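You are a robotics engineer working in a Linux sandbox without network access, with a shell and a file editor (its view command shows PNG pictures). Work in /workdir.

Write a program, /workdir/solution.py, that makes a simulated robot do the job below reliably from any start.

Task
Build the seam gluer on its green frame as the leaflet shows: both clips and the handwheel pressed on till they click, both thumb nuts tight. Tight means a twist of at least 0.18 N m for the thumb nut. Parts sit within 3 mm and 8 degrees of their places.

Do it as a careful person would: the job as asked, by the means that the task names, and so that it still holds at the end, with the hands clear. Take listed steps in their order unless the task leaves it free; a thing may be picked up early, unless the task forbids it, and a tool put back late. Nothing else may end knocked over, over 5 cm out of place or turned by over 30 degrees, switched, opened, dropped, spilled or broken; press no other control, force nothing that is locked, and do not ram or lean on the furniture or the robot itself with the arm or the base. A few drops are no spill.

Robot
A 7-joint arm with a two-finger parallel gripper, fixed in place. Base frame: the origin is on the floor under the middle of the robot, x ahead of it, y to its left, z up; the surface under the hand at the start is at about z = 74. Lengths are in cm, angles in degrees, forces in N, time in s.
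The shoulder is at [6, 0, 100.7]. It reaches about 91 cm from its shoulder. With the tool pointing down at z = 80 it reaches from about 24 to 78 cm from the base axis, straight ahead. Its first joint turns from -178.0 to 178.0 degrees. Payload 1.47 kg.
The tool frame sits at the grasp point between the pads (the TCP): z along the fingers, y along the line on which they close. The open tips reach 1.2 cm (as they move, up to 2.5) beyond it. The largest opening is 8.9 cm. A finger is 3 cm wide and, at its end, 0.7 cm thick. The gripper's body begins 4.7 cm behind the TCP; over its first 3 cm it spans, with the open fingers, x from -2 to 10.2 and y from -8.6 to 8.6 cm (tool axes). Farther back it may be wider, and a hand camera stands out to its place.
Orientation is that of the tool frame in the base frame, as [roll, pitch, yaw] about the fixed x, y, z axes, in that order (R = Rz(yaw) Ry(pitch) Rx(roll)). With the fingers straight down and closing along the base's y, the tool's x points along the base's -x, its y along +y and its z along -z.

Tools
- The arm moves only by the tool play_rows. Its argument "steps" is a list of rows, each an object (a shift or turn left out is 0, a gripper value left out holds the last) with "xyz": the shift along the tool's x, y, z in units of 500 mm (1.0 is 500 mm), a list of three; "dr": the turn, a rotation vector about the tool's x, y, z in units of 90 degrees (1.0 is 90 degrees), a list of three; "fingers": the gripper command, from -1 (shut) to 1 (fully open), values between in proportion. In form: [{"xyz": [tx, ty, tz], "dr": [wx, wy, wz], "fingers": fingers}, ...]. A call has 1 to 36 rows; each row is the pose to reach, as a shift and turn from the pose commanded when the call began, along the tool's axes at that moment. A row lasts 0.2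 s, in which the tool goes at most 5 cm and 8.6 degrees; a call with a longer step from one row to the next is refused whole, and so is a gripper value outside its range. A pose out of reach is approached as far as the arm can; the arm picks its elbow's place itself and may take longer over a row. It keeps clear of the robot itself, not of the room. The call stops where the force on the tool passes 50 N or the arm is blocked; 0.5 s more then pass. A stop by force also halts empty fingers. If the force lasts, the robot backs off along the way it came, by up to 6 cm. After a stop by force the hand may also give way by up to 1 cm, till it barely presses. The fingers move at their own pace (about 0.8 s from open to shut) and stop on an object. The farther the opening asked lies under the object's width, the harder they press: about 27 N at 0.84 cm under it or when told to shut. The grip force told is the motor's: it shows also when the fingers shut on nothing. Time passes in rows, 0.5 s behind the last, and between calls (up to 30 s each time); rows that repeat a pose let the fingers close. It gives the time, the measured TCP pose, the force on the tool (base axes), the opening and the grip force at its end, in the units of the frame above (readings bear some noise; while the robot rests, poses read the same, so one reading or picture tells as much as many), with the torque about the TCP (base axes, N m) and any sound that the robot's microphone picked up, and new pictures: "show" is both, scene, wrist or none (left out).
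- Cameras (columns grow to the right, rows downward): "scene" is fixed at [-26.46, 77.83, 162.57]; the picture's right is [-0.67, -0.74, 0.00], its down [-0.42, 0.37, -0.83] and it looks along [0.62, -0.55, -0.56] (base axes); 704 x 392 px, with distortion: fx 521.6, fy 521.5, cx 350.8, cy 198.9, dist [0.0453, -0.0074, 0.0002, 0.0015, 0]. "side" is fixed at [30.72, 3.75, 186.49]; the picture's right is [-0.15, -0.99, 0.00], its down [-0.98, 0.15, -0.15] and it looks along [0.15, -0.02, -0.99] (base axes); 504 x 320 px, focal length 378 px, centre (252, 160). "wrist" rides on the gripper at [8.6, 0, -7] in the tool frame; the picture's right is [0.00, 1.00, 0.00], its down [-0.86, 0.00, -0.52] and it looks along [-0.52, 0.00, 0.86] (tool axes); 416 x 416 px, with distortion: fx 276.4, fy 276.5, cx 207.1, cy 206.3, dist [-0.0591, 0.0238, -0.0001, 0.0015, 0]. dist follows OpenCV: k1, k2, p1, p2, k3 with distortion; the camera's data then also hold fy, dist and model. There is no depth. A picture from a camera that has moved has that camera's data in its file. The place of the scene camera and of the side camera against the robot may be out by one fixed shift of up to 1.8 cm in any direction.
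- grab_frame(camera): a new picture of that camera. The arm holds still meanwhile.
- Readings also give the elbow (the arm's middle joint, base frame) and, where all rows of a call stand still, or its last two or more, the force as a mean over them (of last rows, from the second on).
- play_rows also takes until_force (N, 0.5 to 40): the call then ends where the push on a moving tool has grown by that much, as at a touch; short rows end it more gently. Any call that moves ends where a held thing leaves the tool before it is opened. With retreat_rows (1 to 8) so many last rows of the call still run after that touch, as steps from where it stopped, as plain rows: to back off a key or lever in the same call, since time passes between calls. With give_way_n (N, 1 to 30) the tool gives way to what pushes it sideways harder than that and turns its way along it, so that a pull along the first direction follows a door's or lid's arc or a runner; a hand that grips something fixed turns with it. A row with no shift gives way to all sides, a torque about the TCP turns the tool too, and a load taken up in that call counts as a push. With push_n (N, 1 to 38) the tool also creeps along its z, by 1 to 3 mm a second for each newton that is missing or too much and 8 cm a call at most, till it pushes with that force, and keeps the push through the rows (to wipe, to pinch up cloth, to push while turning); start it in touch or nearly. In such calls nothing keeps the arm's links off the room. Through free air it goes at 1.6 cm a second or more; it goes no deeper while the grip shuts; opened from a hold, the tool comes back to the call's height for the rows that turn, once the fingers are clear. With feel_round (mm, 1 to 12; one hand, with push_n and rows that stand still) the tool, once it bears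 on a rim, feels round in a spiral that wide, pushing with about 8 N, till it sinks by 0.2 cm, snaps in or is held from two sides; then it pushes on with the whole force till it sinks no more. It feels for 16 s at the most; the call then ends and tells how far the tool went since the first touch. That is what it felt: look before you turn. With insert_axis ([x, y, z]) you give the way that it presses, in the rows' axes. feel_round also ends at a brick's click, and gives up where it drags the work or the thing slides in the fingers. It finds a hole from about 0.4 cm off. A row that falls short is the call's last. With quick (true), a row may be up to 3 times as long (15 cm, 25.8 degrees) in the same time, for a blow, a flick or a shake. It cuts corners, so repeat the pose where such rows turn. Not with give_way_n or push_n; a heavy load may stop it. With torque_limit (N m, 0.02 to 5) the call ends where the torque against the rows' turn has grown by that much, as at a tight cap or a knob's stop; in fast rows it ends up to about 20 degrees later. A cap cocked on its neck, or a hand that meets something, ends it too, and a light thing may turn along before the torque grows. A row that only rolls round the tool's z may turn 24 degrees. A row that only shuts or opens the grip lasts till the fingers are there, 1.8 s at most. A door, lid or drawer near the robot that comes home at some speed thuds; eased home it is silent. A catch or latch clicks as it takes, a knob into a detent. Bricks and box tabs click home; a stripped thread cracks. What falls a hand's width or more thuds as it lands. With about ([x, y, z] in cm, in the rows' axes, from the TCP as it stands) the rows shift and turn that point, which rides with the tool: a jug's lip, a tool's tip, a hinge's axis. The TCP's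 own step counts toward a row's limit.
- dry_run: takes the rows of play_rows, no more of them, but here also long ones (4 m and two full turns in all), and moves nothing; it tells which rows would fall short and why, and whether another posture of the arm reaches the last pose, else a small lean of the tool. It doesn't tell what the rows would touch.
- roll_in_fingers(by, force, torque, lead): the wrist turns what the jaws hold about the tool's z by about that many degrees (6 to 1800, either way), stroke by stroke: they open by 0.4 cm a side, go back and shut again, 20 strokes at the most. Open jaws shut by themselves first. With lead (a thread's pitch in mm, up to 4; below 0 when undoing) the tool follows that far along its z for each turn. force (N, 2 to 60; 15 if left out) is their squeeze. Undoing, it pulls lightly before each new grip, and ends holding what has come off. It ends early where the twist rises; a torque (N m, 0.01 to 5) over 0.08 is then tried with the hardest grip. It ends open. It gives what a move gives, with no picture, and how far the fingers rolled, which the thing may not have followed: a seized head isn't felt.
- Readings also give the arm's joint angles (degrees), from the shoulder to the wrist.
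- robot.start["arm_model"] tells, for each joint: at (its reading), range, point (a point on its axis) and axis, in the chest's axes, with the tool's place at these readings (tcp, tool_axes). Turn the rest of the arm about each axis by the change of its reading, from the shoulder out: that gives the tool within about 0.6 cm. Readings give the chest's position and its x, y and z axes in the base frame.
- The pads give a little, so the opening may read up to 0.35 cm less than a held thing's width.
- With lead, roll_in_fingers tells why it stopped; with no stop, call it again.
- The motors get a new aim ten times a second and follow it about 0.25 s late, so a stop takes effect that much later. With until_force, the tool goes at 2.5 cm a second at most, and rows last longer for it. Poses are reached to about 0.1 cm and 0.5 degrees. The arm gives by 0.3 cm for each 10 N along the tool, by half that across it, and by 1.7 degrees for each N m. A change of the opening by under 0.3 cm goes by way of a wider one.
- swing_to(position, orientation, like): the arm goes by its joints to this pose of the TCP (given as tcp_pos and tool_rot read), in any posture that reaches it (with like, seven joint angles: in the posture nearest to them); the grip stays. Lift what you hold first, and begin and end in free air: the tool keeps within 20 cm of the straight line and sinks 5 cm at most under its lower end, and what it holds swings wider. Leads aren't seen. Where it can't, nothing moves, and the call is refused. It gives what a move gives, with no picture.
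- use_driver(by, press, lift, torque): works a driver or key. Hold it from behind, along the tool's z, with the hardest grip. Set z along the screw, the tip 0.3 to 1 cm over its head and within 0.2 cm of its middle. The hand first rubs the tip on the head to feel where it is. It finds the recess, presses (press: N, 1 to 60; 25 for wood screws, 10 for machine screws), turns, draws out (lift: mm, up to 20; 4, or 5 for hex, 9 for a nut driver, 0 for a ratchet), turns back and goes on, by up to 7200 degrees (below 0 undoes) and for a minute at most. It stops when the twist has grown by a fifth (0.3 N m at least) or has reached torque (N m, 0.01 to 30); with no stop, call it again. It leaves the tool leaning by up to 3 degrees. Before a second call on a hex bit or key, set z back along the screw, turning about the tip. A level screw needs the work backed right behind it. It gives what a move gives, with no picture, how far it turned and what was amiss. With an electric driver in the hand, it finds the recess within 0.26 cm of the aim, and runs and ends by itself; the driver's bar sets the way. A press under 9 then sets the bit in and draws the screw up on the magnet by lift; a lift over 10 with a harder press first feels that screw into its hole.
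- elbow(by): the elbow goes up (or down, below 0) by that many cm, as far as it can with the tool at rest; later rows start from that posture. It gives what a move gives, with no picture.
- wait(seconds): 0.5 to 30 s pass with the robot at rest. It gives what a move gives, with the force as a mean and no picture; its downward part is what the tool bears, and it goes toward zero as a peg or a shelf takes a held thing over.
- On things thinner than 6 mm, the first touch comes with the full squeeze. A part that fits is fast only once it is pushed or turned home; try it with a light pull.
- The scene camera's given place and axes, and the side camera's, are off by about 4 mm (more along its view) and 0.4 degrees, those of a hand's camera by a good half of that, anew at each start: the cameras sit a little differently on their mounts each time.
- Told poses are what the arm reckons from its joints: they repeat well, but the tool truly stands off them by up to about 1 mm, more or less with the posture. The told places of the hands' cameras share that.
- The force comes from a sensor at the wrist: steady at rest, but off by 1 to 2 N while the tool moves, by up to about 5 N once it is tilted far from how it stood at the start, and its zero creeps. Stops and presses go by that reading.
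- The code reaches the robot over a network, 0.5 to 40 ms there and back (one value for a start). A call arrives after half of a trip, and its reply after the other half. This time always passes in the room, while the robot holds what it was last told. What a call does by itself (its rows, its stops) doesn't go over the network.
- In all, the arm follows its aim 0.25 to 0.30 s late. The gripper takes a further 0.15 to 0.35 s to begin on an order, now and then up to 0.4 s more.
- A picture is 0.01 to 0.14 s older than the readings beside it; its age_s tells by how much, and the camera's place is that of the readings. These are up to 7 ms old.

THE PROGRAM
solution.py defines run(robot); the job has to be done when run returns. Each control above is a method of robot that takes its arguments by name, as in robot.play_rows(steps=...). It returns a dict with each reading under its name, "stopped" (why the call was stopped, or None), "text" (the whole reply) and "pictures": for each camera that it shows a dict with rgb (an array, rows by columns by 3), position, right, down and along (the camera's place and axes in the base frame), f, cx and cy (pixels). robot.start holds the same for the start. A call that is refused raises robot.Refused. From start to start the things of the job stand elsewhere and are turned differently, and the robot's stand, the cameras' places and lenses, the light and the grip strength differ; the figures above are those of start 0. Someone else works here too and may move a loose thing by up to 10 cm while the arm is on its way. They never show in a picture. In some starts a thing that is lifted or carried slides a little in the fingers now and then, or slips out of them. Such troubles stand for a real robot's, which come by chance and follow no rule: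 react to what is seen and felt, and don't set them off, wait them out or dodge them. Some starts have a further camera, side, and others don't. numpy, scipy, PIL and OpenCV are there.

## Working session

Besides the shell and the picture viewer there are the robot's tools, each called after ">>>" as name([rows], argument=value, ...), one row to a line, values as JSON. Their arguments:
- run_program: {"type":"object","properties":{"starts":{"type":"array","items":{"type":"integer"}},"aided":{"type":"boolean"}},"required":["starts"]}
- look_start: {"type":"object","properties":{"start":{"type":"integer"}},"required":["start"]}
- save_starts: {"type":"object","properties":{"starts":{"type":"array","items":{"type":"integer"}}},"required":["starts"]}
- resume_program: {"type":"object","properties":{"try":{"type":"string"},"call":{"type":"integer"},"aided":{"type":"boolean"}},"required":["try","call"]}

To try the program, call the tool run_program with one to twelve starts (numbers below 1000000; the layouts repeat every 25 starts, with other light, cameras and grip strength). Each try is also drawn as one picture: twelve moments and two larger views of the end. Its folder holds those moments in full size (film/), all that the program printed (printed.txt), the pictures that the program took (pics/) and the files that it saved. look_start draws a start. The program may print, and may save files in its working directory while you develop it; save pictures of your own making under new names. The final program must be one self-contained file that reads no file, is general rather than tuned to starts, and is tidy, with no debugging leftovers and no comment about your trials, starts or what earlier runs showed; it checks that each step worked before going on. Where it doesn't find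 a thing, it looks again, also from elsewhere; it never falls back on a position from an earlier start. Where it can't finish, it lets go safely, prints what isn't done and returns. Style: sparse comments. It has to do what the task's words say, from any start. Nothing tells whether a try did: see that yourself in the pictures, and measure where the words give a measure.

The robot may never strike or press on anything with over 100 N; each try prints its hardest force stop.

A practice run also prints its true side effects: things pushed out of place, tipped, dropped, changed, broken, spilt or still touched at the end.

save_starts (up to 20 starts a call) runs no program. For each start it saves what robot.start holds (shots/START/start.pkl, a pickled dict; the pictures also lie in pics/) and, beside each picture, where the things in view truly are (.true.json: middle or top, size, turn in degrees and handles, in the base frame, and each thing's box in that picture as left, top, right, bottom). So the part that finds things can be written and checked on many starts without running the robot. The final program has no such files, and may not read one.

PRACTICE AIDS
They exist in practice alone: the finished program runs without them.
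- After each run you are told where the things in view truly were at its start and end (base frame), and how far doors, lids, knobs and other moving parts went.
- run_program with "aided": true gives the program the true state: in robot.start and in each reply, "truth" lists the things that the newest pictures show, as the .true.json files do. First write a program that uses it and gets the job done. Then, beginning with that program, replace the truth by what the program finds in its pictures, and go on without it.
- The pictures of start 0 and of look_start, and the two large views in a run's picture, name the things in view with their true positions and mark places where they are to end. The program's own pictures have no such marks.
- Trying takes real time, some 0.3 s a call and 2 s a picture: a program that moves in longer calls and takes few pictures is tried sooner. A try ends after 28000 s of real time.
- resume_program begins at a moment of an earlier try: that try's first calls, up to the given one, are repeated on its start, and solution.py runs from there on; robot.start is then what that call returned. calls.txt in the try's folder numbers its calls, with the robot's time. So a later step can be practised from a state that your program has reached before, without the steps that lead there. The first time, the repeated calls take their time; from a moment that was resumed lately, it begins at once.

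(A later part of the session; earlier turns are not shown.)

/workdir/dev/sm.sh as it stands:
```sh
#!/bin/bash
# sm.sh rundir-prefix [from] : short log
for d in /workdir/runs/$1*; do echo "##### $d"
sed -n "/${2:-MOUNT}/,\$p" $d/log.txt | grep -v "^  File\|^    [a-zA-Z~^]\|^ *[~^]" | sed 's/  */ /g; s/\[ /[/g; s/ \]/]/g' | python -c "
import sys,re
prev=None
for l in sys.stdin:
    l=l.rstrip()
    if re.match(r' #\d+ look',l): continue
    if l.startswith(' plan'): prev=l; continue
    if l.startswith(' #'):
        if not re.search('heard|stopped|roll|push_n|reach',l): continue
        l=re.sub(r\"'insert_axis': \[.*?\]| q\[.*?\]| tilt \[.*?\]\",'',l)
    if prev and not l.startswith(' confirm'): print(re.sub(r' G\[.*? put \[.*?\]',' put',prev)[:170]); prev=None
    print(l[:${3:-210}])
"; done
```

```bash
cd /workdir; bash dev/sm.sh 022_start1 "MOUNT PAN" 170 | grep -v "^ aim" | awk '/MOUNT CLIP/{c++} c<1 || c==1' | head -120
```

```text
##### /workdir/runs/022_start1
== MOUNT PAN (0, 0, 1.0) after call 33 real 162 robot 49
 confirm 0.68 moved [-0.13 0.04 -0.05] 0.5 T-E [0.03 0.13 0.18]
 plan PAN at [68.97 28.17 75.62] cost 0.8 pick [11.82 30.15 4.78] yaw -19.2 tilt [-4.3 -12.3] w5.80 put yaw -90.2 tilt [-13. 0.] drop 0.0 direct
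 held 0.54 slid [-0. 0.07 -0.01] 0.3 | firm [-0.01 0.14 -0.02] | loose 0.57 [0.01 0.15 -0.05] 0.8 T-E [0.13 0.05 0.21]
 #44 t99 play 31 {'until_force': 7} -> [0.08 0.13 6.27] yaw -90.5 F[-0.1 -0.1 1.2] w5.79 stopped in row 31: '
 #45 t116 play 5 {'push_n': 10, 'feel_round': 4, } -> [-0.26 -0.45 6.15] yaw -90.2 F[13.2 2.2 2.6] w5.79 the tool went since the first touch: [-0.41, -0.61, -0.11]
 #46 t117 play 4 {'until_force': 7} -> [-0.11 -0.43 6.08] yaw -90.1 F[1. -0.1 -0.4] w5.79 stopped in row 4: '
 held 0.45 slid [0.23 0.12 0.05] 0.1 | firm [0.23 0.12 0.05] | loose 0.54 [0.07 0.08 -0.02] 2.3 T-E [0.27 0.26 0.25]
 #51 t129 play 30 {'until_force': 7} -> [0.22 0.33 6.15] yaw -90.1 F[0.6 0.1 0.2] w5.79 stopped in row 30: '
 #52 t138 play 5 {'push_n': 10, 'feel_round': 4, } -> [0.17 -0.61 6.03] yaw -90.3 F[0.7 0.6 3.7] w5.79 the tool went since the first touch: [-0.07, -0.99, -0.05]
 #54 t141 play 5 {'until_force': 7} -> [0.07 -0.35 6.02] yaw -90.5 F[0. 0.3 3.3] w5.79 stopped in row 5: '
 inspect ASTRAY 0.53 free 0.68 [-0.11 -0.61 0.22] 3.6 T-E [0.08 -0.61 0.48]
 inspect ASTRAY 0.46 free 0.58 [-0.07 -0.82 0.44] 4.6 T-E [0.08 -0.61 0.48]
 MISHAP the paste pan doesn't sit right
 confirm 0.69 moved [-0.01 0.07 -0.08] 0.9 T-E [0.15 -0.01 0.13]
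 plan PAN at [56.85 -2.49 76.97] cost 0.8 pick [-0.09 -0.26 6.11] yaw -90.4 tilt [-17.1 -0.4] w5.80 put yaw -90.2 tilt [-13. 0.] drop 0.0 direct
 #67 t163 play 6 {'until_force': 5} -> [-0.08 -0.22 6.67] yaw -90.4 F[0.2 -0.5 0.2] w7.28 stopped in row 5: '
 MISHAP the grip on the paste pan failed
 confirm 0.71 moved [0.21 -0.2 -0.17] 1.6 T-E [-0.06 0.19 0.3]
 plan PAN at [57.06 -2.69 76.8] cost 1.5 pick [0.21 -0.7 6.26] yaw 89.4 tilt [8.9 1.] w5.80 put yaw 89.8 tilt [13. -0.1] drop 0.0 direct
 held 0.52 slid [0.02 0.04 0.] 0.0 | firm [0.04 0.07 0.] | loose 0.56 [0.09 0.08 -0.09] 1.0 T-E [-0.04 0.16 0.32]
 inspect ok 0.74 free 0.76 [-0.02 -0.07 -0.16] 2.0 T-E [-0.02 0.19 0.18]
 OFF PAN [-0.02 0.19 0.18]
== MOUNT LOW (0, -7.42, 4.0) after call 84 real 333 robot 216
 confirm 0.77 moved [-0.26 0.04 -0.14] 180.0 T-E [0.22 0.15 0.18]
 plan LOW at [38.48 3.55 74.72] cost 3.0 pick [-18.46 5.38 3.81] yaw -22.2 tilt [-0. 0.] w1.92 put yaw -0.2 tilt [-0. -0.] drop 0.3 direct
 held 0.73 slid [-0.01 0.04 -0.] 0.1 | firm [-0.02 0.09 -0.] | loose 0.74 [0.03 0.09 -0.06] 0.3 T-E [0.2 0.1 0.16]
 inspect ok 0.72 free 0.72 [-0.11 0.05 0.54] 17.1 T-E [0.11 0.21 0.18]
 OFF PAN [-0.02 0.19 0.18] LOW [0.11 0.21 0.18]
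== MOUNT LOW (0, 7.42, 4.0) after call 100 real 389 robot 268
 confirm 0.76 moved [-0.1 0.02 -0.1] 179.6 T-E [0.11 0.15 0.18]
 plan LOW at [57.69 28.75 74.72] cost 3.0 pick [0.67 30.64 3.81] yaw -39.1 tilt [-0. 0.] w1.92 put yaw -0.2 tilt [-0. -0.] drop 0.3 direct
 held 0.76 slid [-0.04 0.05 -0.] 0.2 | firm [-0.08 0.11 -0.] | loose 0.77 [-0.02 0.11 -0.06] 0.6 T-E [0.13 0.12 0.15]
 inspect ok 0.65 free 0.66 [-0.04 -0.05 0.01] 1.3 T-E [0.06 0.17 0.18]
 OFF PAN [-0.02 0.19 0.18] LOW [0.05 0.17 0.18] LOW [0.11 0.21 0.18]
== MOUNT STEEL (0, 0, 5.8) after call 117 real 441 robot 318
 confirm 0.53 moved [-0.03 0.23 -0.07] 0.3 T-E [0.18 -0.06 0.25]
 plan STEEL at [49.22 -26.24 77.25] cost 1.2 pick [-7.61 -23.28 5.28] yaw -90.4 tilt [-0.1 0.] w4.43 put yaw -90.2 tilt [-0. -0.] drop 0.0 direct
 held 0.48 slid [-0.09 -0.05 -0.02] 0.8 | firm [-0.08 -0.01 -0.01] | loose 0.61 [-0.09 -0.05 -0.02] 0.9 T-E [0.09 -0.1 0.3]
 inspect ok 0.73 free 0.73 [-0.04 0.06 -0.11] 0.4 T-E [0.08 -0.01 0.18]
 OFF PAN [-0.02 0.19 0.18] LOW [0.05 0.17 0.18] LOW [0.11 0.11 0.18]
== MOUNT ROD (2.78, 0, 6.6) after call 133 real 479 robot 353
 confirm 0.62 moved [-0.07 0.18 -0.23] 0.5 T-E [0.09 -0.03 0.2]
 plan ROD at [63.31 -24.07 77.2] cost 5.4 pick [6.47 -23.24 5.54] yaw -90.0 tilt [-0.1 -0.] w1.21 put yaw -90.2 tilt [-0. -0.] drop 1.2 direct
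 held 0.67 slid [-0.04 -0.01 -0.01] 0.2 | firm [-0.07 -0.03 -0.01] | loose 0.68 [-0.07 -0.03 -0.04] 0.2 T-E [0.07 -0. 0.2]
 inspect ASTRAY 0.48 free 0.76 [0.09 -0.06 1.02] 2.5 T-E [0.2 -0.08 1.28]
 inspect ASTRAY 0.41 free 0.60 [0.09 -0.12 1.16] 1.7 T-E [0.2 -0.08 1.28]
 MISHAP the brass metering rod doesn't sit right
 confirm 0.64 moved [0.12 -0.25 -0.16] 0.3 T-E [-0.02 0.29 0.25]
 plan ROD at [59.92 -1.19 81.45] cost 7.8 pick [3.77 -0.35 9.76] yaw 90.5 tilt [-3.9 20.] w1.21 put yaw 89.8 tilt [-6. 0.] drop 1.2 direct
 held 0.56 slid [-0.02 -0.01 -0.] 0.2 | firm [-0.04 -0.03 -0.] | loose 0.56 [-0.03 0. -0.07] 0.3 T-E [-0.08 0.26 0.14]
 inspect ok 0.60 free 0.60 [0.14 -0.06 -0.13] 1.3 T-E [-0. 0.22 0.18]
 OFF PAN [-0.02 0.19 0.18] LOW [0.05 0.17 0.18] ROD [-0. 0.22 0.18]
== MOUNT TALL (0, -7.42, 5.83) after call 166 real 564 robot 424
 confirm 0.86 moved [-0.1 -0.12 -0.23] 0.8 T-E [0.1 0.33 0.18]
 plan TALL at [68.8 0.67 75.72] cost 0.1 pick [11.87 2.6 5.06] yaw 35.0 tilt [-0. -0.] w1.92 put yaw -0.2 tilt [-0. -0.] drop 0.0 direct
 held 0.72 slid [-0.03 0.03 -0.] 0.4 | firm [-0.05 0.06 -0.] | loose 0.76 [0.04 0.07 -0.09] 0.7 T-E [0.2 0.15 0.21]
 #177 t382 play 32 {'until_force': 7} -> [-0.05 -7.36 10.82] yaw 0.1 F[-1. 0.1 0.4] w1.92 stopped in row 32: '
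 inspect ok 0.80 free 0.79 [0.11 -0.03 0.14] 1.1 T-E [0.21 0.11 0.15]
 OFF PAN [-0.02 0.19 0.18] LOW [0.05 0.17 0.18] ROD [-0. 0.22 0.18] TALL [0.21 0.11 0.15]
== MOUNT TALL (0, 7.42, 5.83) after call 180 real 602 robot 461
 confirm 0.78 moved [-0.18 0.13 -0.1] 179.9 T-E [0.2 0.04 0.18]
 plan TALL at [51.8 25.96 75.72] cost 0.0 pick [-5.21 27.83 4.71] yaw -40.4 tilt [-0. -0.] w1.92 put yaw -0.2 tilt [-0. -0.] drop 0.0 direct
 held 0.70 slid [-0.05 0.03 -0.] 0.3 | firm [-0.1 0.06 -0.] | loose 0.75 [0. 0.07 -0.1] 0.7 T-E [0.14 0.17 0.14]
 inspect ok 0.71 free 0.72 [-0.03 -0.04 0.34] 3.1 T-E [0.16 0.17 0.15]
 OFF PAN [-0.02 0.19 0.18] LOW [0.05 0.17 0.18] ROD [-0. 0.22 0.18] TALL [0.21 0.11 0.15] TALL [0.16 0.17 0.15]
== MOUNT RUBBER (0, 0, 9.6) after call 196 real 645 robot 503
 confirm 0.74 moved [-0.03 -0.02 -0.05] 0.4 T-E [0.16 -0.01 0.1]
 plan RUBBER at [56.74 -25.19 77.4] cost 0.0 pick [-0.1 -23.28 4.86] yaw -90.2 tilt [-0.9 0.] w3.22 put yaw -90.2 tilt [-0. -0.] drop 0.0 direct
 held 0.61 slid [-0.05 -0.01 -0.] 0.2 | firm [-0.1 -0.01 -0.] | loose 0.61 [-0.08 -0.01 -0.02] 0.2 T-E [0.15 0. 0.06]
 #208 t436 play 19 {'until_force': 7} -> [0.16 0.07 11.01] yaw -90.0 F[0.4 0.1 -0.9] w3.12 stopped in row 19: '
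 inspect ok 0.73 free 0.75 [0.03 0.03 0.1] 1.3 T-E [0.18 -0.01 0.18]
 OFF PAN [-0.02 0.19 0.18] LOW [0.05 0.17 0.18] ROD [-0. 0.22 0.18] TALL [0.16 0.17 0.15] RUBBER [0.18 -0.01 0.18]
== MOUNT BLOCK (0, -7.42, 9.67) after call 211 real 678 robot 534
 confirm 0.72 moved [0.07 -0.11 -0.] 0.2 T-E [0.1 0.24 0.14]
 plan BLOCK at [44.6 13.36 74.86] cost 0.6 pick [-12.37 15.2 3.64] yaw 22.9 tilt [-0. -0.] w1.92 put yaw -0.2 tilt [-0. -0.] drop 0.0 direct
 MISHAP the grip on the black pressure block failed
 confirm 0.76 moved [-0.13 0.07 -0.08] 179.3 T-E [0.12 0.12 0.14]
 plan BLOCK at [66.08 16.38 74.86] cost 0.6 pick [9.1 18.3 3.64] yaw -19.1 tilt [0. -0.] w1.92 put yaw -0.2 tilt [-0. -0.] drop 0.0 direct
 held 0.60 slid [-0.05 0.06 0.] 0.4 | firm [-0.11 0.11 0.] | loose 0.60 [-0.13 0.11 0.02] 0.3 T-E [0.21 0.14 0.23]
 inspect ok 0.77 free 0.76 [-0.04 -0.07 -0.08] 0.4 T-E [0.21 0.11 0.17]
 OFF PAN [-0.02 0.19 0.18] LOW [0.05 0.17 0.18] ROD [-0. 0.22 0.18] TALL [0.16 0.17 0.15] RUBBER [0.18 -0.01 0.18] BLOCK [0.21 0.11 0.17]
== MOUNT BLOCK (0, 7.42, 9.67) after call 235 real 735 robot 589
 confirm LOST
 plan BLOCK at [44.6 13.36 74.86] cost 2.1 pick [-11.49 15.58 3.74] yaw 22.9 tilt [-8.6 20.3] w1.92 put yaw -0.2 tilt [0.1 22.] drop 0.0 direct
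 MISHAP the black pressure block isn't where it was
 LOOK FOR BLOCK
 stray [-12.44 21.7 0.28] r[-0.6 0.5 36.7] 0.66 T-E [-0.06 0.24 -0.14]; [0.13 -14.38 -0.] r[-0. 0. -75.] 0.36 ;
 stray [-12.44 21.77 0.28] r[-0.2 -0.1 36.6] 0.61 T-E [-0.05 0.18 -0.13]; [-5.48 49.41 2.28] r[128.1 115.8 1.3] 0.41 ;
 confirm 0.67 moved [-0.07 -0.1 -0.27] 0.5 T-E [0.01 0.28 0.14]
 plan BLOCK at [44.49 19.82 74.86] cost 0.6 pick [-12.51 21.67 3.64] yaw 36.0 tilt [0. -0.] w1.92 put yaw -0.2 tilt [-0. -0.] drop 0.0 direct
 held 0.67 slid [-0.04 0.06 0.] 0.3 | firm [-0.07 0.12 0.] | loose 0.68 [-0.13 0.12 0.07] 0.3 T-E [0.2 0.17 0.13]
 inspect ok 0.71 free 0.73 [-0.03 -0.14 -0.04] 1.1 T-E [0.16 0.07 0.17]
 OFF PAN [-0.02 0.19 0.18] LOW [0.05 0.17 0.18] ROD [-0. 0.22 0.18] TALL [0.16 0.17 0.15] RUBBER [0.18 -0.01 0.18] BLOCK [0.16 0.07 0.17] BLOCK [0.21 0.11 0.17]
== MOUNT CLIP (0, -7.42, 11.83) after call 267 real 834 robot 661
 confirm 0.81 moved [-0.02 -0.12 -0.16] 0.5
 plan CLIP at [71.16 -25.32 74.52] cost 0.1 pick [14.32 -23.38 2.44] yaw -20.9 tilt [-0. 0.] w4.80 put yaw -90.2 tilt [-0. -0.] drop 0.0 direct
 held 0.74 slid [-0.08 0.06 0.] 0.3 | firm [-0.15 0.12 0.] | loose 0.75 [-0.18 0.11 0.03] 1.3
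 held 0.32 slid [0.42 -0.06 -0.24] 32.5 | firm [0.28 -0.05 -0.] | loose 0.50 [0.42 -0.06 -0.24] 32.5
 held 0.50 slid [0.45 0.13 -0.47] 5.4 | firm [-0. 0. -0.] | loose 0.65 [0.45 0.13 -0.47] 5.4
 held 0.70 slid [-0. 0. -0.] 0.1 | firm [-0. 0.01 -0.] | loose 0.71 [-0.06 0.02 -0.09] 9.5
 held 0.61 slid [-0.02 -0.03 -0.01] 0.0 | firm [-0.03 -0.07 -0.03] | loose 0.70 [0.21 -0.01 -0.33] 1.1
 MISHAP the orange clip doesn't go in
 #309 t626 play 6 {'until_force': 4} -> [-21.75 -22.6 2.55] yaw -0.1 F[-0.6 -0.6 2.1] w4.81 stopped in row 6: '
 confirm LOST
 plan CLIP at [35.81 -24.52 75.17] cost 0.4 pick [-19.93 -22.72 2.89] yaw -0.7 tilt [0.8 32.] w4.80 put yaw -90.2 tilt [-6. 0.] drop 0.0 direct
 MISHAP the orange clip isn't where it was
 LOOK FOR CLIP
 stray [-21.45 -22.68 1.52] r[125.7 126. -0.9] 0.77 ;
 stray [-21.47 -22.68 0.16] r[1.5 2.3 89.8] 0.69 ;
 confirm 0.79 moved [-0.05 -0.09 -0.16] 2.5
 plan CLIP at [35.34 -24.58 74.52] cost 0.1 pick [-21.5 -22.76 2.44] yaw -0.3 tilt [-0. -0.] w4.80 put yaw -90.2 tilt [-0. -0.] drop 0.0 direct
 held 0.73 slid [-0.02 0.09 0.] 0.3 | firm [-0.03 0.19 0.] | loose 0.75 [-0.11 0.17 0.09] 1.3
 #339 t678 play 6 {'until_force': 7} -> [0.04 -7.5 15.18] yaw -89.8 F[0.2 -0.3 0.5] w4.81 stopped in row 6: '
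 held 0.35 slid [0.48 -0.03 0.] 0.0 | firm [0.48 -0.03 0.] | loose 0.47 [0.37 -0.01 -0.18] 18.9
 held 0.31 slid [0.38 0.09 -0.52] 37.5 | firm [0. -0.01 -0.] | loose 0.64 [0.38 0.09 -0.52] 37.5
 held 0.62 slid [-0. 0. -0.] 0.1 | firm [-0.01 0.01 -0.01] | loose 0.71 [-0.01 0.02 -0.2] 11.8
 held 0.49 slid [0.33 -0. -0.51] 2.5 | firm [-0.02 -0.11 -0.02] | loose 0.70 [0.33 -0. -0.51] 2.4
 held 0.70 slid [-0. 0. -0.] 0.1 | firm [-0. 0.01 -0.] | loose 0.73 [0.05 0.01 -0.02] 2.3
```

```bash
cd /workdir; ls; wc -l src/*.py; ls dev; ls -d runs/* 2>/dev/null | tail -8; cat src/a_base.py src/d_parts.py
```

```text
data
dev
out
pics
runs
shots
solution.py
src
src_old
start0
   80 src/a_base.py
  132 src/b_shapes.py
  238 src/c_fit.py
  132 src/d_parts.py
   33 src/e_hand.py
  248 src/f_scene.py
  149 src/g_arm.py
  231 src/h_plan.py
  415 src/i_work.py
 1658 total
all.py
build.py
e1.py
e2.py
e3.py
e4.py
frame.pkl
g_fing.py
g_fix.py
g_frame.py
g_parts.py
geo.py
gfit.py
hooks.py
lg.sh
mont.py
mosaic.py
o1
o2
p1.py
p2.py
p3.py
q.py
rv.py
sm.sh
survey.py
t1.py
t10.py
t11.py
t2.py
t3.py
t4.py
t4b.py
t5.py
t6.py
t7.py
t8.py
t9.py
truth.py
v1.py
v10.py
v11.py
v12.py
v13.py
v14.py
v15.py
v16.py
v2.py
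v3.py
v4.py
v5.py
v6.py
v7.py
v8.py
v9.py
x1.py
xlib.py
runs/018_start6
runs/019_start10
runs/020_start10
runs/021_start10
runs/022_start0
runs/022_start1
runs/022_start2
runs/022_start6
"""Builds the seam gluer. Lengths are in cm, angles in degrees, poses are 4 x 4 matrices."""
import bisect
import collections
import copy
import functools
import itertools
import re

import cv2
import numpy as np
from scipy import ndimage
from scipy.spatial import cKDTree
from scipy.spatial.transform import Rotation

EX, EY, EZ = np.eye(3)


# ---------------------------------------------------------------- poses

def pose(p=(0, 0, 0), R=None):
    T = np.eye(4)
    T[:3, 3] = p
    if R is not None:
        T[:3, :3] = R
    return T


def shift(x=0.0, y=0.0, z=0.0):
    return pose((x, y, z))


def raised(T, by):
    return shift(z=by) @ T


def turn(axis, degrees):
    return pose(R=cv2.Rodrigues(np.radians(degrees) * np.asarray(axis, float))[0])


def inv(T):
    return pose(-T[:3, :3].T @ T[:3, 3], T[:3, :3].T)


def apply(T, P):
    return np.asarray(P, float) @ T[:3, :3].T + T[:3, 3]


def rotvec(R):
    return Rotation.from_matrix(R[:3, :3]).as_rotvec()


def angle(A, B):
    return np.degrees(2 * np.arcsin(min(np.linalg.norm(A[:3, :3] - B[:3, :3]) / 8 ** 0.5, 1)))


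def gap(A, B):
    return np.linalg.norm(A[:3, 3] - B[:3, 3])


def heading(v):
    return np.degrees(np.arctan2(v[1], v[0]))


def wrap(a):
    return (a + 180) % 360 - 180


def unit(v):
    return v / np.maximum(np.linalg.norm(v, axis=-1, keepdims=True), 1e-9)


def nudge(T, d):
    """T shifted by d[:3] and turned about its own origin by d[3:] (radians)."""
    return pose(T[:3, 3] + d[:3], cv2.Rodrigues(np.asarray(d[3:], float))[0] @ T[:3, :3])


def reading_pose(reply):
    return pose(reply["tcp_pos"], Rotation.from_euler("xyz", reply["tool_rot"], degrees=True).as_matrix())




# ---------------------------------------------------------------- the kit

def slider(height, top, bottom):
    def outline(w):
        return ([(-w, 0)] + (arc(0, 0, 0.53, 180, 0, 7) if bottom else []) + [(w, 0), (w, height)]
                + (arc(0, height, 0.53, 0, -180, 7) if top else []) + [(-w, height)])
    return Shape([Prism(1, -0.96, -0.675, outline(1.6)), Prism(1, -0.675, 0.675, outline(1.06)),
                  Prism(1, 0.675, 0.96, outline(1.6))], 0.15)


def slab(x, y, height, bore, holes):
    return Shape([Prism(2, 0, height, rect(-x, x, -y, y), *(circle(u, v, bore) for u, v in holes))], 0.2)


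def rounded(x, y, r):
    return [p for k, (u, v) in enumerate(((1, 1), (-1, 1), (-1, -1), (1, -1)))
            for p in arc(u * (x - r), v * (y - r), r, 90 * k, 90 * k + 90, 4)]


def roller(radius, tail):
    return Shape(spindle((0.45, -tail, -6.35), (0.73, -6.35, -5), (radius, -5, 5), (0.73, 5, 6.35), (0.45, 6.35, 8.6)))


def frame_shape():
    prisms = [box(-9.8, 8.2, -9, 9, 0, 0.93)]
    upright = [(-2.2, 0.93), (3.99, 0.93), (3.99, 7.57), (3.85, 7.57), (3.29, 6.97), (3.29, 6.16), (2.2, 6.16),
               (2.2, 11.65), (1.1, 11.65), (1.1, 3.93), (-1.1, 3.93), (-1.1, 11.65), (-2.2, 11.65)]
    for s in (1, -1):
        prisms += [Prism(1, s * 6.83, s * 8.01, upright),
                   box(-7.88, -3.55, s * 3.7, s * 5.12, 0.93, 7.35), box(5.0, 7.41, s * 3.7, s * 5.12, 0.93, 6.9),
                   Prism(1, -3, 3, rect(min(s * 3.05, s * 3.45), max(s * 3.05, s * 3.45), 0.93, 1.55)),
                   box(-2, 2, s * 5.83, s * 6.23, 0.93, 1.55)]
        prisms += [Prism(2, z0, z1, circle(x, s * y, r, 12)) for x, y, r, z0, z1 in (
            (1.66, 7.42, 0.26, 11.65, 12.5), (-1.66, 7.42, 0.26, 11.65, 12.5), (-6.92, 4.4, 0.28, 7.35, 10.55),
            (-4.12, 4.4, 0.25, 7.35, 9.35), (6.23, 4.4, 0.25, 6.9, 8.12))]
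    return Shape(prisms, 0.3, lambda P: (abs(P[:, 2] - 11.45) < 0.35) & (abs(P[:, 1]) > 6))


class Kind:
    """A sort of thing. colour bounds its tint; twins names its axes of half turns, a capital that of any turn."""

    def __init__(self, name, shape, colour, twins="z", count=1):
        self.name, self.shape, self.colour, self.count = name, shape, np.float32(colour), count
        self.middle = (shape.low + shape.high) / 2
        self.round = next(("XYZ".index(a) for a in twins if a.isupper()), None)
        axes = [np.eye(3)["xyz".index(a)] for a in twins if a.islower()]
        self.twins = [np.eye(4)] + [pose(self.middle) @ turn(axis, 180) @ pose(-self.middle) for axis in axes]
        self.lookalikes = [np.eye(4)]
        self.grey = colour in (METAL, WHITE, BLACK)
        self.plans = {}

    def painted(self, P):
        """Which of these points have its colour: of a roller only the barrel."""
        return abs(P[:, 1]) < (5.1 if self.round == 1 else np.inf)

    def lying(self, R, level):
        """The pose with this turn that rests on the level."""
        return shift(z=level - apply(R, self.shape.wire)[:, 2].min()) @ R

    def nearest_twin(self, T, like):
        """Of the poses that look the same as T, the one turned least from like."""
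        twins = [T @ S for S in self.twins]
        if self.round is not None:
            a, b = (self.round + 1) % 3, (self.round + 2) % 3
            turns = [U[:3, :3].T @ like[:3, :3] for U in twins]
            twins = [U @ turn(np.eye(3)[self.round], heading((R[a, a] + R[b, b], R[b, a] - R[a, b]))) for U, R in zip(twins, turns)]
        return min(twins, key=lambda U: angle(U, like))

    def span(self, rest):
        """The turn about the vertical after which it looks the same."""
        if self.round is not None:
            return 0 if abs(rest[2, self.round]) > 0.9 else 360 / len(self.twins)
        return 180 if any((rest @ S @ inv(rest))[2, 2] > 0.9 for S in self.twins[1:]) else 360

    def plan(self, rest):
        """Seen from above: points and directions of its lower edges, points on it and points around it."""
        key = rest.round(2).tobytes()
        if key not in self.plans:
            eye = apply(inv(rest), [60, 50, 1e4])
            k = self.shape.seen_from(eye)[0]
            P, tangent = apply(rest, self.shape.P[k]), self.shape.tangent[k] @ rest[:3, :3].T
            k = np.flatnonzero((abs(tangent[:, 2]) < 0.8) & (P[:, 2] < P[:, 2].min() + (4 if self is FRAME else 7)))
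            k = k[np.linspace(0, len(k) - 1, 56).astype(int)]
            skin, wire = (Q[self.painted(Q)] for Q in (self.shape.skin, self.shape.wire))
            skin = skin[~self.shape.hides(skin + 0.2 * unit(eye), eye)]
            skin, wire = apply(rest, skin[np.linspace(0, len(skin) - 1, 23).astype(int)]), apply(rest, wire)
            ways = np.c_[circle(0, 0, 1), np.zeros(16)]
            halo = wire[np.argmax(wire @ ways.T, 0)] + ways * (0.6 + 0.25 * np.ptp(P[k, 2]))
            self.plans[key] = P[k], tangent[k], skin, halo
        return self.plans[key]


GREEN = (-1.3, 0.1, -0.8, -0.2, -0.05, 0.35)
WOOD = (-0.9, 0.3, 0.15, 0.42, 0.15, 0.45)
METAL = (-0.5, 0.9, -0.08, 0.08, -0.14, 0.14)
BRASS = (-0.9, 0.6, 0.1, 0.36, 0.42, 0.95)
BLACK = (-2.0, -0.25, -0.1, 0.1, -0.25, 0.08)
WHITE = (0.1, 1.2, -0.05, 0.1, -0.08, 0.12)

FRAME = Kind("frame", frame_shape(), GREEN, "")
RACK = Kind("rack", Shape([box(-9.25, 9.25, -8, 8, 0, 0.45), box(-9.25, 9.25, 7, 8, 0.45, 2.9),
                           box(-9.25, 9.25, -8, -7, 0.45, 2.9)], 0.3), WOOD)
REST = Kind("plate rest", Shape([box(-7.5, 7.5, 2, 3, 0, 1.4), box(-7.5, 7.5, -3, -2, 0, 1.4),
                                 box(-1.2, 1.2, -2, 2, 0, 0.6)], 0.3), WOOD)
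CRADLE = Kind("wheel cradle", Shape([box(-2.6, 2.6, -1.6, 1.6, 0, 1.2)], 0.3), WOOD)
PAN = Kind("paste pan", Shape([Prism(2, 0.3, 3.6, rounded(2.9, 5.7, 0.66), rounded(2.66, 5.46, 0.45)),
                               Prism(2, 0, 0.3, rounded(2.9, 5.7, 0.66))], 0.25), METAL)
LOW = Kind("low bronze bearing", slider(1.8, True, False), (-1.2, 0.7, 0.08, 0.36, 0.28, 0.95), "z", 2)
TALL = Kind("tall white bearing", slider(3.8, True, True), WHITE, "xyz", 2)
BLOCK = Kind("black pressure block", slider(2.08, False, True), BLACK, "z", 2)
STEEL = Kind("steel paste roller", roller(2.2, 10.8), METAL, "Y")
RUBBER = Kind("red rubber roller", roller(1.6, 8.6), (-0.8, 0.2, 0.55, 1.2, -0.1, 0.25), "Yz")
ROD = Kind("brass metering rod", Shape(spindle((0.38, -8.25, -5), (0.54, -6.7, -6.3), (0.6, -5, 5), (0.38, 5, 8.25),
                                               (0.54, 6.3, 6.7), (0.78, 8.25, 10.4))), BRASS, "Y")
CLIP = Kind("orange clip", slab(2.4, 0.9, 1.4, 0.28, [(1.66, 0), (-1.66, 0)]), (-0.8, 0.3, 0.45, 0.8, 0.3, 0.8), "z", 2)
WHEEL = Kind("handwheel", Shape([Prism(1, -0.9, 0.9, circle(0, 0, 2.09, 24), circle(0, 0, 0.5)),
                                 Prism(1, -1.12, -0.9, circle(0, 0, 1.25, 24))]), BLACK, "Y")
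PLATE = Kind("yellow delivery plate", slab(1.9, 5.6, 0.8, 0.34, [(0, 4.4), (0, -4.4)]),
             (-0.3, 0.6, -0.02, 0.24, 0.42, 1.05), "xyz")
FEED = Kind("feed table", slab(2.9, 5.6, 0.6, 0.355, [(u, v) for u in (1.4, -1.4) for v in (4.4, -4.4)]), METAL, "xyz")
GUIDE = Kind("blue side guide", slab(2.7, 0.8, 1.2, 0.35, [(1.4, 0), (-1.4, 0)]),
             (-0.8, 0.4, -0.6, -0.2, -0.6, -0.2), "xyz", 2)
NUT = Kind("thumb nut", Shape([Prism(2, 0, 0.4, circle(0, 0, 0.7), circle(0, 0, 0.28)),
                               Prism(2, 0.4, 1.42, circle(0, 0, 1.28, 24), circle(0, 0, 0.28))], 0.15), BRASS, "Z", 2)
FRAME.lookalikes = [pose(FRAME.middle) @ turn(EZ, a) @ pose(-FRAME.middle) for a in (0, 90, 180, 270)]
for _kind in (STEEL, ROD, WHEEL):
    _kind.lookalikes += [shift(y=share * _kind.middle[1]) @ turn(EZ, 180) for share in (0, 2.3)]
for _kind in (LOW, TALL, BLOCK):
    _kind.lookalikes.append(turn(EZ, 90))
PARTS = (PAN, LOW, STEEL, ROD, TALL, RUBBER, BLOCK, CLIP, WHEEL, PLATE, FEED, GUIDE, NUT)
```

```bash
cd /workdir; cat src/h_plan.py src/e_hand.py
```

```text
# ---------------------------------------------------------------- choosing a grip

RESTS = [np.eye(4), turn(EX, 90), turn(EX, -90), turn(EY, 90), turn(EY, -90), turn(EX, 180)]
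LEANS = (0, 6, -6, 13, -13, 22, -22, 30, -30, 38, -38, 45, -45)
HOVER, HOME = 7.0, np.array([50.0, 0.0])
Plan = collections.namedtuple("Plan", "cost at grip width opening place goal drop")


def resting(kind, T):
    """The same pose named so that it lies most nearly in one of RESTS, and that rest's number."""
    ways = [(kind.nearest_twin(T, turn(EZ, yaw) @ R), k) for k, R in enumerate(RESTS) for yaw in range(0, 360, 30)]
    return max(ways, key=lambda way: (way[0] @ inv(RESTS[way[1]]))[2, 2] - 1e-4 * way[1])


@functools.lru_cache(None)
def steady_rests(kind):
    """The different ways in which it can lie, without those in which it would topple."""
    sizes = [abs(R[:3, :3] @ (kind.shape.high - kind.shape.low)) for R in RESTS]
    return [R for k, (R, size) in enumerate(zip(RESTS, sizes)) if resting(kind, R)[1] == k and size[2] < 2.2 * size[:2].min()]


@functools.lru_cache(None)
def grips(kind, rest):
    """The ways to hold a part that lies so: the tool's pose in the part's axes, the width, and a cost."""
    found, offsets = [], (0, -0.6, 0.6, -1.2, 1.2) + (-1.5, 1.5) * (kind is WHEEL)
    centre = kind.middle * [1, kind.round != 1, 1]
    spun = kind.round is not None and abs(RESTS[rest][2, kind.round]) > 0.9
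    for yaw in range(0, 360, 30 if spun else 90):
        axes = turn(EZ, -yaw) @ RESTS[rest] @ pose(-centre)
        P = apply(axes, kind.shape.cloud)
        floor, local = P[:, 2].min(), P[abs(P[:, 0]) < 3.2]
        low, high = local[:, 1].min(), local[:, 1].max()
        width, tip = high - low, fingertip(min(high - low, FULL_OPENING))
        faces = local[local[:, 1] < low + 0.06], local[local[:, 1] > high - 0.06]
        top = min(face[:, 2].max() for face in faces)
        bites = np.unique(np.minimum([0.5, 0.7, 0.95, 1.25, 1.6, 2.1], top - floor - 0.14)) if width < 7.5 else ()
        for lean, offset, bite in itertools.product(LEANS, offsets, bites):
            side = 1.55 * np.sin(np.radians(lean))
            T = tool((offset + side, (low + high) / 2, top - bite + abs(side)), 0, lean) @ shift(z=-tip)
            if all(holds(apply(inv(T), face), face[:, 0], tip) for face in faces):
                if room_between(apply(inv(T), P[::3]), hand_boxes(width)[6:]) > 0.3:
                    cost = abs(lean) / 18 + max(abs(lean) - 24, 0) / 7 + 1.3 * abs(offset) + 1.5 * max(1.3 - bite, 0) + 0.3 * max(bite - 1.6, 0)
                    found.append((inv(axes) @ T, width, cost))
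    return found


def holds(face, across, tip):
    """Whether a pad covers this face well, on both sides of the part's middle."""
    inside = np.minimum(1.5 - abs(face[:, 0]), tip - face[:, 2])
    return inside.max() > 0.27 and across[inside > 0].min() < 0.3 and across[inside > 0].max() > -0.3


def room_between(P, boxes):
    """The least distance from points to boxes, up to 2."""
    room = 2.0
    for low, high in boxes:
        Q = P[(P[:, 2] > low[2] - room) & (P[:, 2] < high[2] + room)]
        outside = np.maximum(np.maximum(low - Q, Q - high), 0)
        room = np.sqrt(np.einsum("ij,ij->i", outside, outside).min(initial=room ** 2))
    return room


class Room:
    """What the hand has to keep clear of."""

    def __init__(self, scene, *but):
        self.scene = scene
        self.clouds = [apply(t.T, t.kind.shape.cloud) for t in scene.things if t not in but]
        self.bounds = np.array([(P.min(0) - 2, P.max(0) + 2) for P in self.clouds])
        self.cloud = np.vstack(self.clouds)
        self.tall = cKDTree(self.cloud[self.cloud[:, 2] > scene.table + 3][::4])

    def clearance(self, T, opening):
        boxes = hand_boxes(opening)
        corners = apply(T, np.where(np.array(list(itertools.product((0, 1), repeat=3)))[:, None], boxes[:, 1], boxes[:, 0]))
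        forearm = wrist(T) + np.outer((0, 5, 10, 15, 20), unit(SHOULDER - wrist(T)))
        outer = np.vstack([*corners, *(corners[:4] + corners[4:]) / 2, forearm[0] + 6 * np.array([EX, EY, -EY])])
        if outer[:, 2].min() < self.scene.table + 0.03 or self.scene.bordered(outer).any():
            return 0.0
        if self.tall.query(forearm, distance_upper_bound=6)[0].min() < 6:
            return 0.0
        low, high = corners.min(0), corners.max(0)
        close = np.all((low[:, None] < self.bounds[:, 1]) & (high[:, None] > self.bounds[:, 0]), 2)
        room = 2.0
        for P, which in zip(self.clouds, close.T):
            if which.any():
                room = min(room, room_between(apply(inv(T), P[P[:, 2] > low[which, 2].min() - 2]), boxes[which]))
        return room

    def tightness(self, poses, opening, least=0.08):
        """The cost of passing through these poses."""
        narrowest = np.inf
        for T in poses:
            narrowest = min(narrowest, self.clearance(T, opening))
            if narrowest < least or strain(T) == np.inf:
                return np.inf
        return 3 * max(0.5 - narrowest, 0)

    def aloft(self, T, hanging=4.0):
        """An upright pose above T, from which the hand can turn and travel freely."""
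        c = split(T)
        c[2:6] = max(c[2], self.scene.table + 15.5 + hanging), 0, 0, 0
        ring = np.c_[circle(0, 0, 13.5), np.full(16, -2.0)]
        for _ in range(40):
            if np.linalg.norm(wrist(join(c)) - SHOULDER) > 63 or self.scene.bordered(c[:3] + ring).any():
                c[:2] += unit(HOME - c[:2])
        return join(c)

    def way_up(self, T, height):
        top = raised(T, height)
        return [raised(T, z) for z in np.linspace(0, height, int(height / 2.5) + 2)] + line(top, self.aloft(top), 5.0)[:-1]


class Place:
    """Where a part is to go. It comes down by lead, and may be let go up to drop above."""

    def __init__(self, kind, T, lead, drop=0.0, seated=False, cost=0.0):
        self.kind, self.T, self.lead, self.drop, self.seated, self.cost = kind, T, lead, drop, seated, cost
        self.way, self.beyond, self.start, self.lookout = -EZ, 0.0, shift(z=lead), shift(z=lead)
        if kind is WHEEL and seated:
            self.way, self.beyond = T[:3, 1], 0.6
            self.start, self.lookout = pose(-2.8 * self.way), pose(10 * EZ - 5.4 * self.way)

    def goals(self):
        if self.kind is NUT and self.seated:
            return [self.T @ turn(EZ, a) for a in range(0, 360, 30)]
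        return [self.T @ S for S in self.kind.twins]

    def rate(self, room, at, width):
        """The cost of putting the part here with the tool at that pose, and the height to let go at."""
        if at[2, 2] > -0.6 or strain(at) == np.inf:
            return np.inf, 0.0
        drops = np.arange(0, self.drop + 0.01, 0.1)
        k = bisect.bisect(drops, 0, key=lambda d: all(room.clearance(raised(at, d), w) > 0.08 for w in (width + 0.45, width)))
        if k == len(drops):
            return np.inf, 0.0
        T = raised(at, drops[k])
        poses = [pose(self.beyond * self.way) @ T, raised(T, 2.5)]
        poses += room.way_up(shift(*self.start[:2, 3]) @ T, self.lookout[2, 3] - drops[k])
        return self.cost + strain(at) + 2.5 * drops[k] + room.tightness(poses, width + 0.45), drops[k]


def choose_plan(room, thing, places, limit=np.inf):
    """The cheapest way to take the thing and put it at one of the places, or None."""
    T, rest = resting(thing.kind, thing.T)
    rolls, options = (0, -10, 10, -20, 20) if thing.kind.round == 1 and rest == 0 else (0,), []
    for roll, (grip, width, cost) in itertools.product(rolls, grips(thing.kind, rest)):
        at = T @ turn(EY, roll) @ grip
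        shun = sum(4 for S in thing.shunned if gap(S, at) < 0.9 and angle(S, at) < 25)
        options.append((cost + abs(roll) / 15 + shun, at, grip, width))
    best, ratings, patience = None, {}, 150
    for cost, at, grip, width in sorted(options, key=lambda option: option[0]):
        if cost >= limit or patience == 0:
            break
        cost += strain(at)
        if cost >= limit or room.clearance(at, width) < 0.08:
            continue
        patience -= best is not None
        if id(grip) not in ratings:
            ratings[id(grip)] = min(((*place.rate(room, goal @ grip, width), place, goal) for place in places for goal in place.goals()),
                                    key=lambda rating: rating[0])
        more, drop, place, goal = ratings[id(grip)]
        for spare, fee in ((1.5, 0), (0.7, 0.8)):
            opening = min(width + spare, FULL_OPENING)
            if cost + more + fee < limit:
                total = cost + more + fee + room.tightness(room.way_up(at, HOVER), opening)
                if total < limit:
                    limit, best = total, Plan(total, at, grip, width, opening, place, goal, drop)
    return best


def spare_places(room, thing):
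    """Places on a free patch of the table, where the part can be put down and taken afresh."""
    kind, table = thing.kind, room.scene.table
    spots = np.array([around(r, a, table) for r in range(36, 64, 2) for a in range(-40, 41, 3)])
    free = cKDTree(room.cloud[:, :2]).query(spots[:, :2])[0]
    ring = np.c_[circle(0, 0, 13), np.ones(16)]
    free *= [not room.scene.bordered(spot + ring).any() for spot in spots] & ~room.scene.taken(kind, spots - [5, 0, 0])
    wanted = 10 + np.linalg.norm(kind.shape.high - kind.shape.low) / 3
    spot = spots[np.argmax(np.minimum(free, wanted) - 0.02 * np.linalg.norm(spots - thing.middle, axis=1))]
    places = []
    for k, R in enumerate(RESTS):
        if resting(kind, R)[1] == k and (k == 0 or resting(kind, thing.T)[1] != 0):
            for yaw in range(0, 360, 45):
                T = kind.lying(turn(EZ, yaw) @ R, table)
                rolls_to_edge = kind.round is not None and abs(T[1, kind.round]) > 0.5
                cost = (0, 6, 6, 6, 6, 12)[k] + 2 * rolls_to_edge
                places.append(Place(kind, shift(*(spot - apply(T, kind.middle))[:2]) @ T, 5.0, 0.3, cost=cost))
    return places


def drags(room, thing):
    """The shifts along the table that would bring a part nearer or into the open, each with a cost."""
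    scene, P = room.scene, apply(thing.T, thing.kind.shape.cloud[::3])
    others = cKDTree(room.cloud[room.cloud[:, 2] > scene.table + 0.15, :2])
    solids, ring = scene.near(thing.middle, 25, thing), np.c_[circle(0, 0, 10), np.full(16, 3.0)]
    for toward, length in itertools.product(range(0, 360, 20), (5, 9, 13)):
        way = turn(EZ, toward)[:3, 0]
        track = np.vstack([P + s * way + 0.15 * EZ for s in range(1, length + 2)])
        end = thing.middle + length * way
        blocked = any(shape.contains(apply(inv(T), track)).sum() > 3 for shape, T in solids)
        if not blocked and not scene.taken(thing.kind, end[None] - 7 * EX)[0]:
            free = min(others.query((P + length * way)[:, :2])[0].min(), 6) - 12 * scene.bordered(end + ring).mean()
            far = max(np.linalg.norm((end - SHOULDER)[:2]) - 66, 0) + max(abs(end[1]) - 45, 0)
            yield far - 0.6 * free + 0.05 * length, length * way


def choose_drag(room, thing):
    """The pose of the shut fingertips on top of a part, and the shift by which to drag it; or None."""
    P, azimuth = apply(thing.T, thing.kind.shape.cloud), heading(thing.middle - SHOULDER)
    top = P[P[:, 2] > P[:, 2].max() - 0.1]
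    aims = thing.middle + apply(turn(EZ, azimuth), [(-0.4, 0, 0), (-0.6, 0.9, 0), (-0.6, -0.9, 0)])
    spots = top[cKDTree(top).query(aims)[1]]
    tips, touches = list(itertools.product((-1.4, 1.4), (-0.6, 0.6), [fingertip(0)])), []
    for k, lean, side, roll in itertools.product(range(3), (0, 15, 25, 33, 40, 45, 50), range(-50, 51, 10), range(0, 360, 30)):
        R = turn(EZ, azimuth + side) @ turn(EY, -lean) @ turn(EZ, roll) @ DOWN
        edge = apply(R, tips)
        T = pose(spots[k] - edge[edge[:, 2] < edge[:, 2].min() + 0.05].mean(0)) @ R
        touches.append((1.5 * (k > 0) + lean / 25 + abs(side) / 90 + abs(roll % 180 - 90) / 90 + strain(T), T))
    touches = (touch for touch in sorted(touches, key=lambda touch: touch[0])
               if touch[0] < np.inf and room.tightness(room.way_up(touch[1], HOVER), 0) < np.inf)
    ways = itertools.product(drags(room, thing), itertools.islice(touches, 40))
    best, limit = None, np.inf
    for (cost, by), (more, T) in sorted(ways, key=lambda way: way[0][0] + way[1][0]):
        if cost + more < limit:
            total = cost + more + room.tightness(line(T, pose(by) @ T, 1.5) + room.way_up(pose(by) @ T, HOVER), 0)
            if total < limit:
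                limit, best = total, (T, by)
    return best


# ---------------------------------------------------------------- the hand

def fingertip(width):
    """How far the tips reach beyond the TCP at this opening."""
    return np.sqrt(5.5 ** 2 - (width / 2 - 0.9) ** 2) - 2.99


def hand_boxes(width):
    """The hand's room as low and high corners in tool axes; the first four are the fingers."""
    h, tip = width / 2, fingertip(width)
    sided = [(1.55, 0.72, tip - 1.0, tip), (1.55, 1.45, tip - 4.0, tip - 1.0),
             (1.7, 2.3, tip - 4.8, tip - 4.0), (2.0, 4.2, -9.0, tip - 4.8)]
    boxes = [((-x, min(s * h, s * (h + t)), z0), (x, max(s * h, s * (h + t)), z1)) for x, t, z0, z1 in sided for s in (1, -1)]
    return np.array(boxes + [((-2.0, -4.2, -7.7), (2.75, 4.2, -4.55)), ((-3.8, -5.2, -17.0), (3.8, 5.2, -7.7)),
                             ((-4.8, -4.8, -30.0), (4.8, 4.8, -17.0)), ((6.4, -2.1, -10.4), (11.3, 2.1, -5.4)),
                             ((3.0, -0.8, -13.5), (8.0, 0.8, -8.5))])


@functools.lru_cache(32)
def finger_screen(width):
    """What of the hand can hide things from its camera."""
    h, tip = width / 2, fingertip(width)
    return Shape([box(-x, x, s * (h + t0), s * (h + t1), z0, z1) for s in (1, -1) for x, t0, t1, z0, z1 in (
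        (1.62, 0.03, 0.8, tip - 4.2, tip + 0.05), (1.1, 0.8, 1.45, tip - 4.2, tip - 1.2), (1.8, 0, 2.0, -6, tip - 3.7),
        (1.8, 2.0, 4.0, -6, tip - 5))], 9)


def finger_shape(width):
    h, tip = width / 2, fingertip(width)
    return Shape([box(-1.42, 1.58, s * h, s * (h + 0.68), tip - 4.2, tip - 0.22) for s in (1, -1)], 0.15,
                 lambda P: (P[:, 2] < tip - 3.5) | ((abs(P[:, 1]) > h + 0.6) & (P[:, 2] < tip - 1.2)))
```

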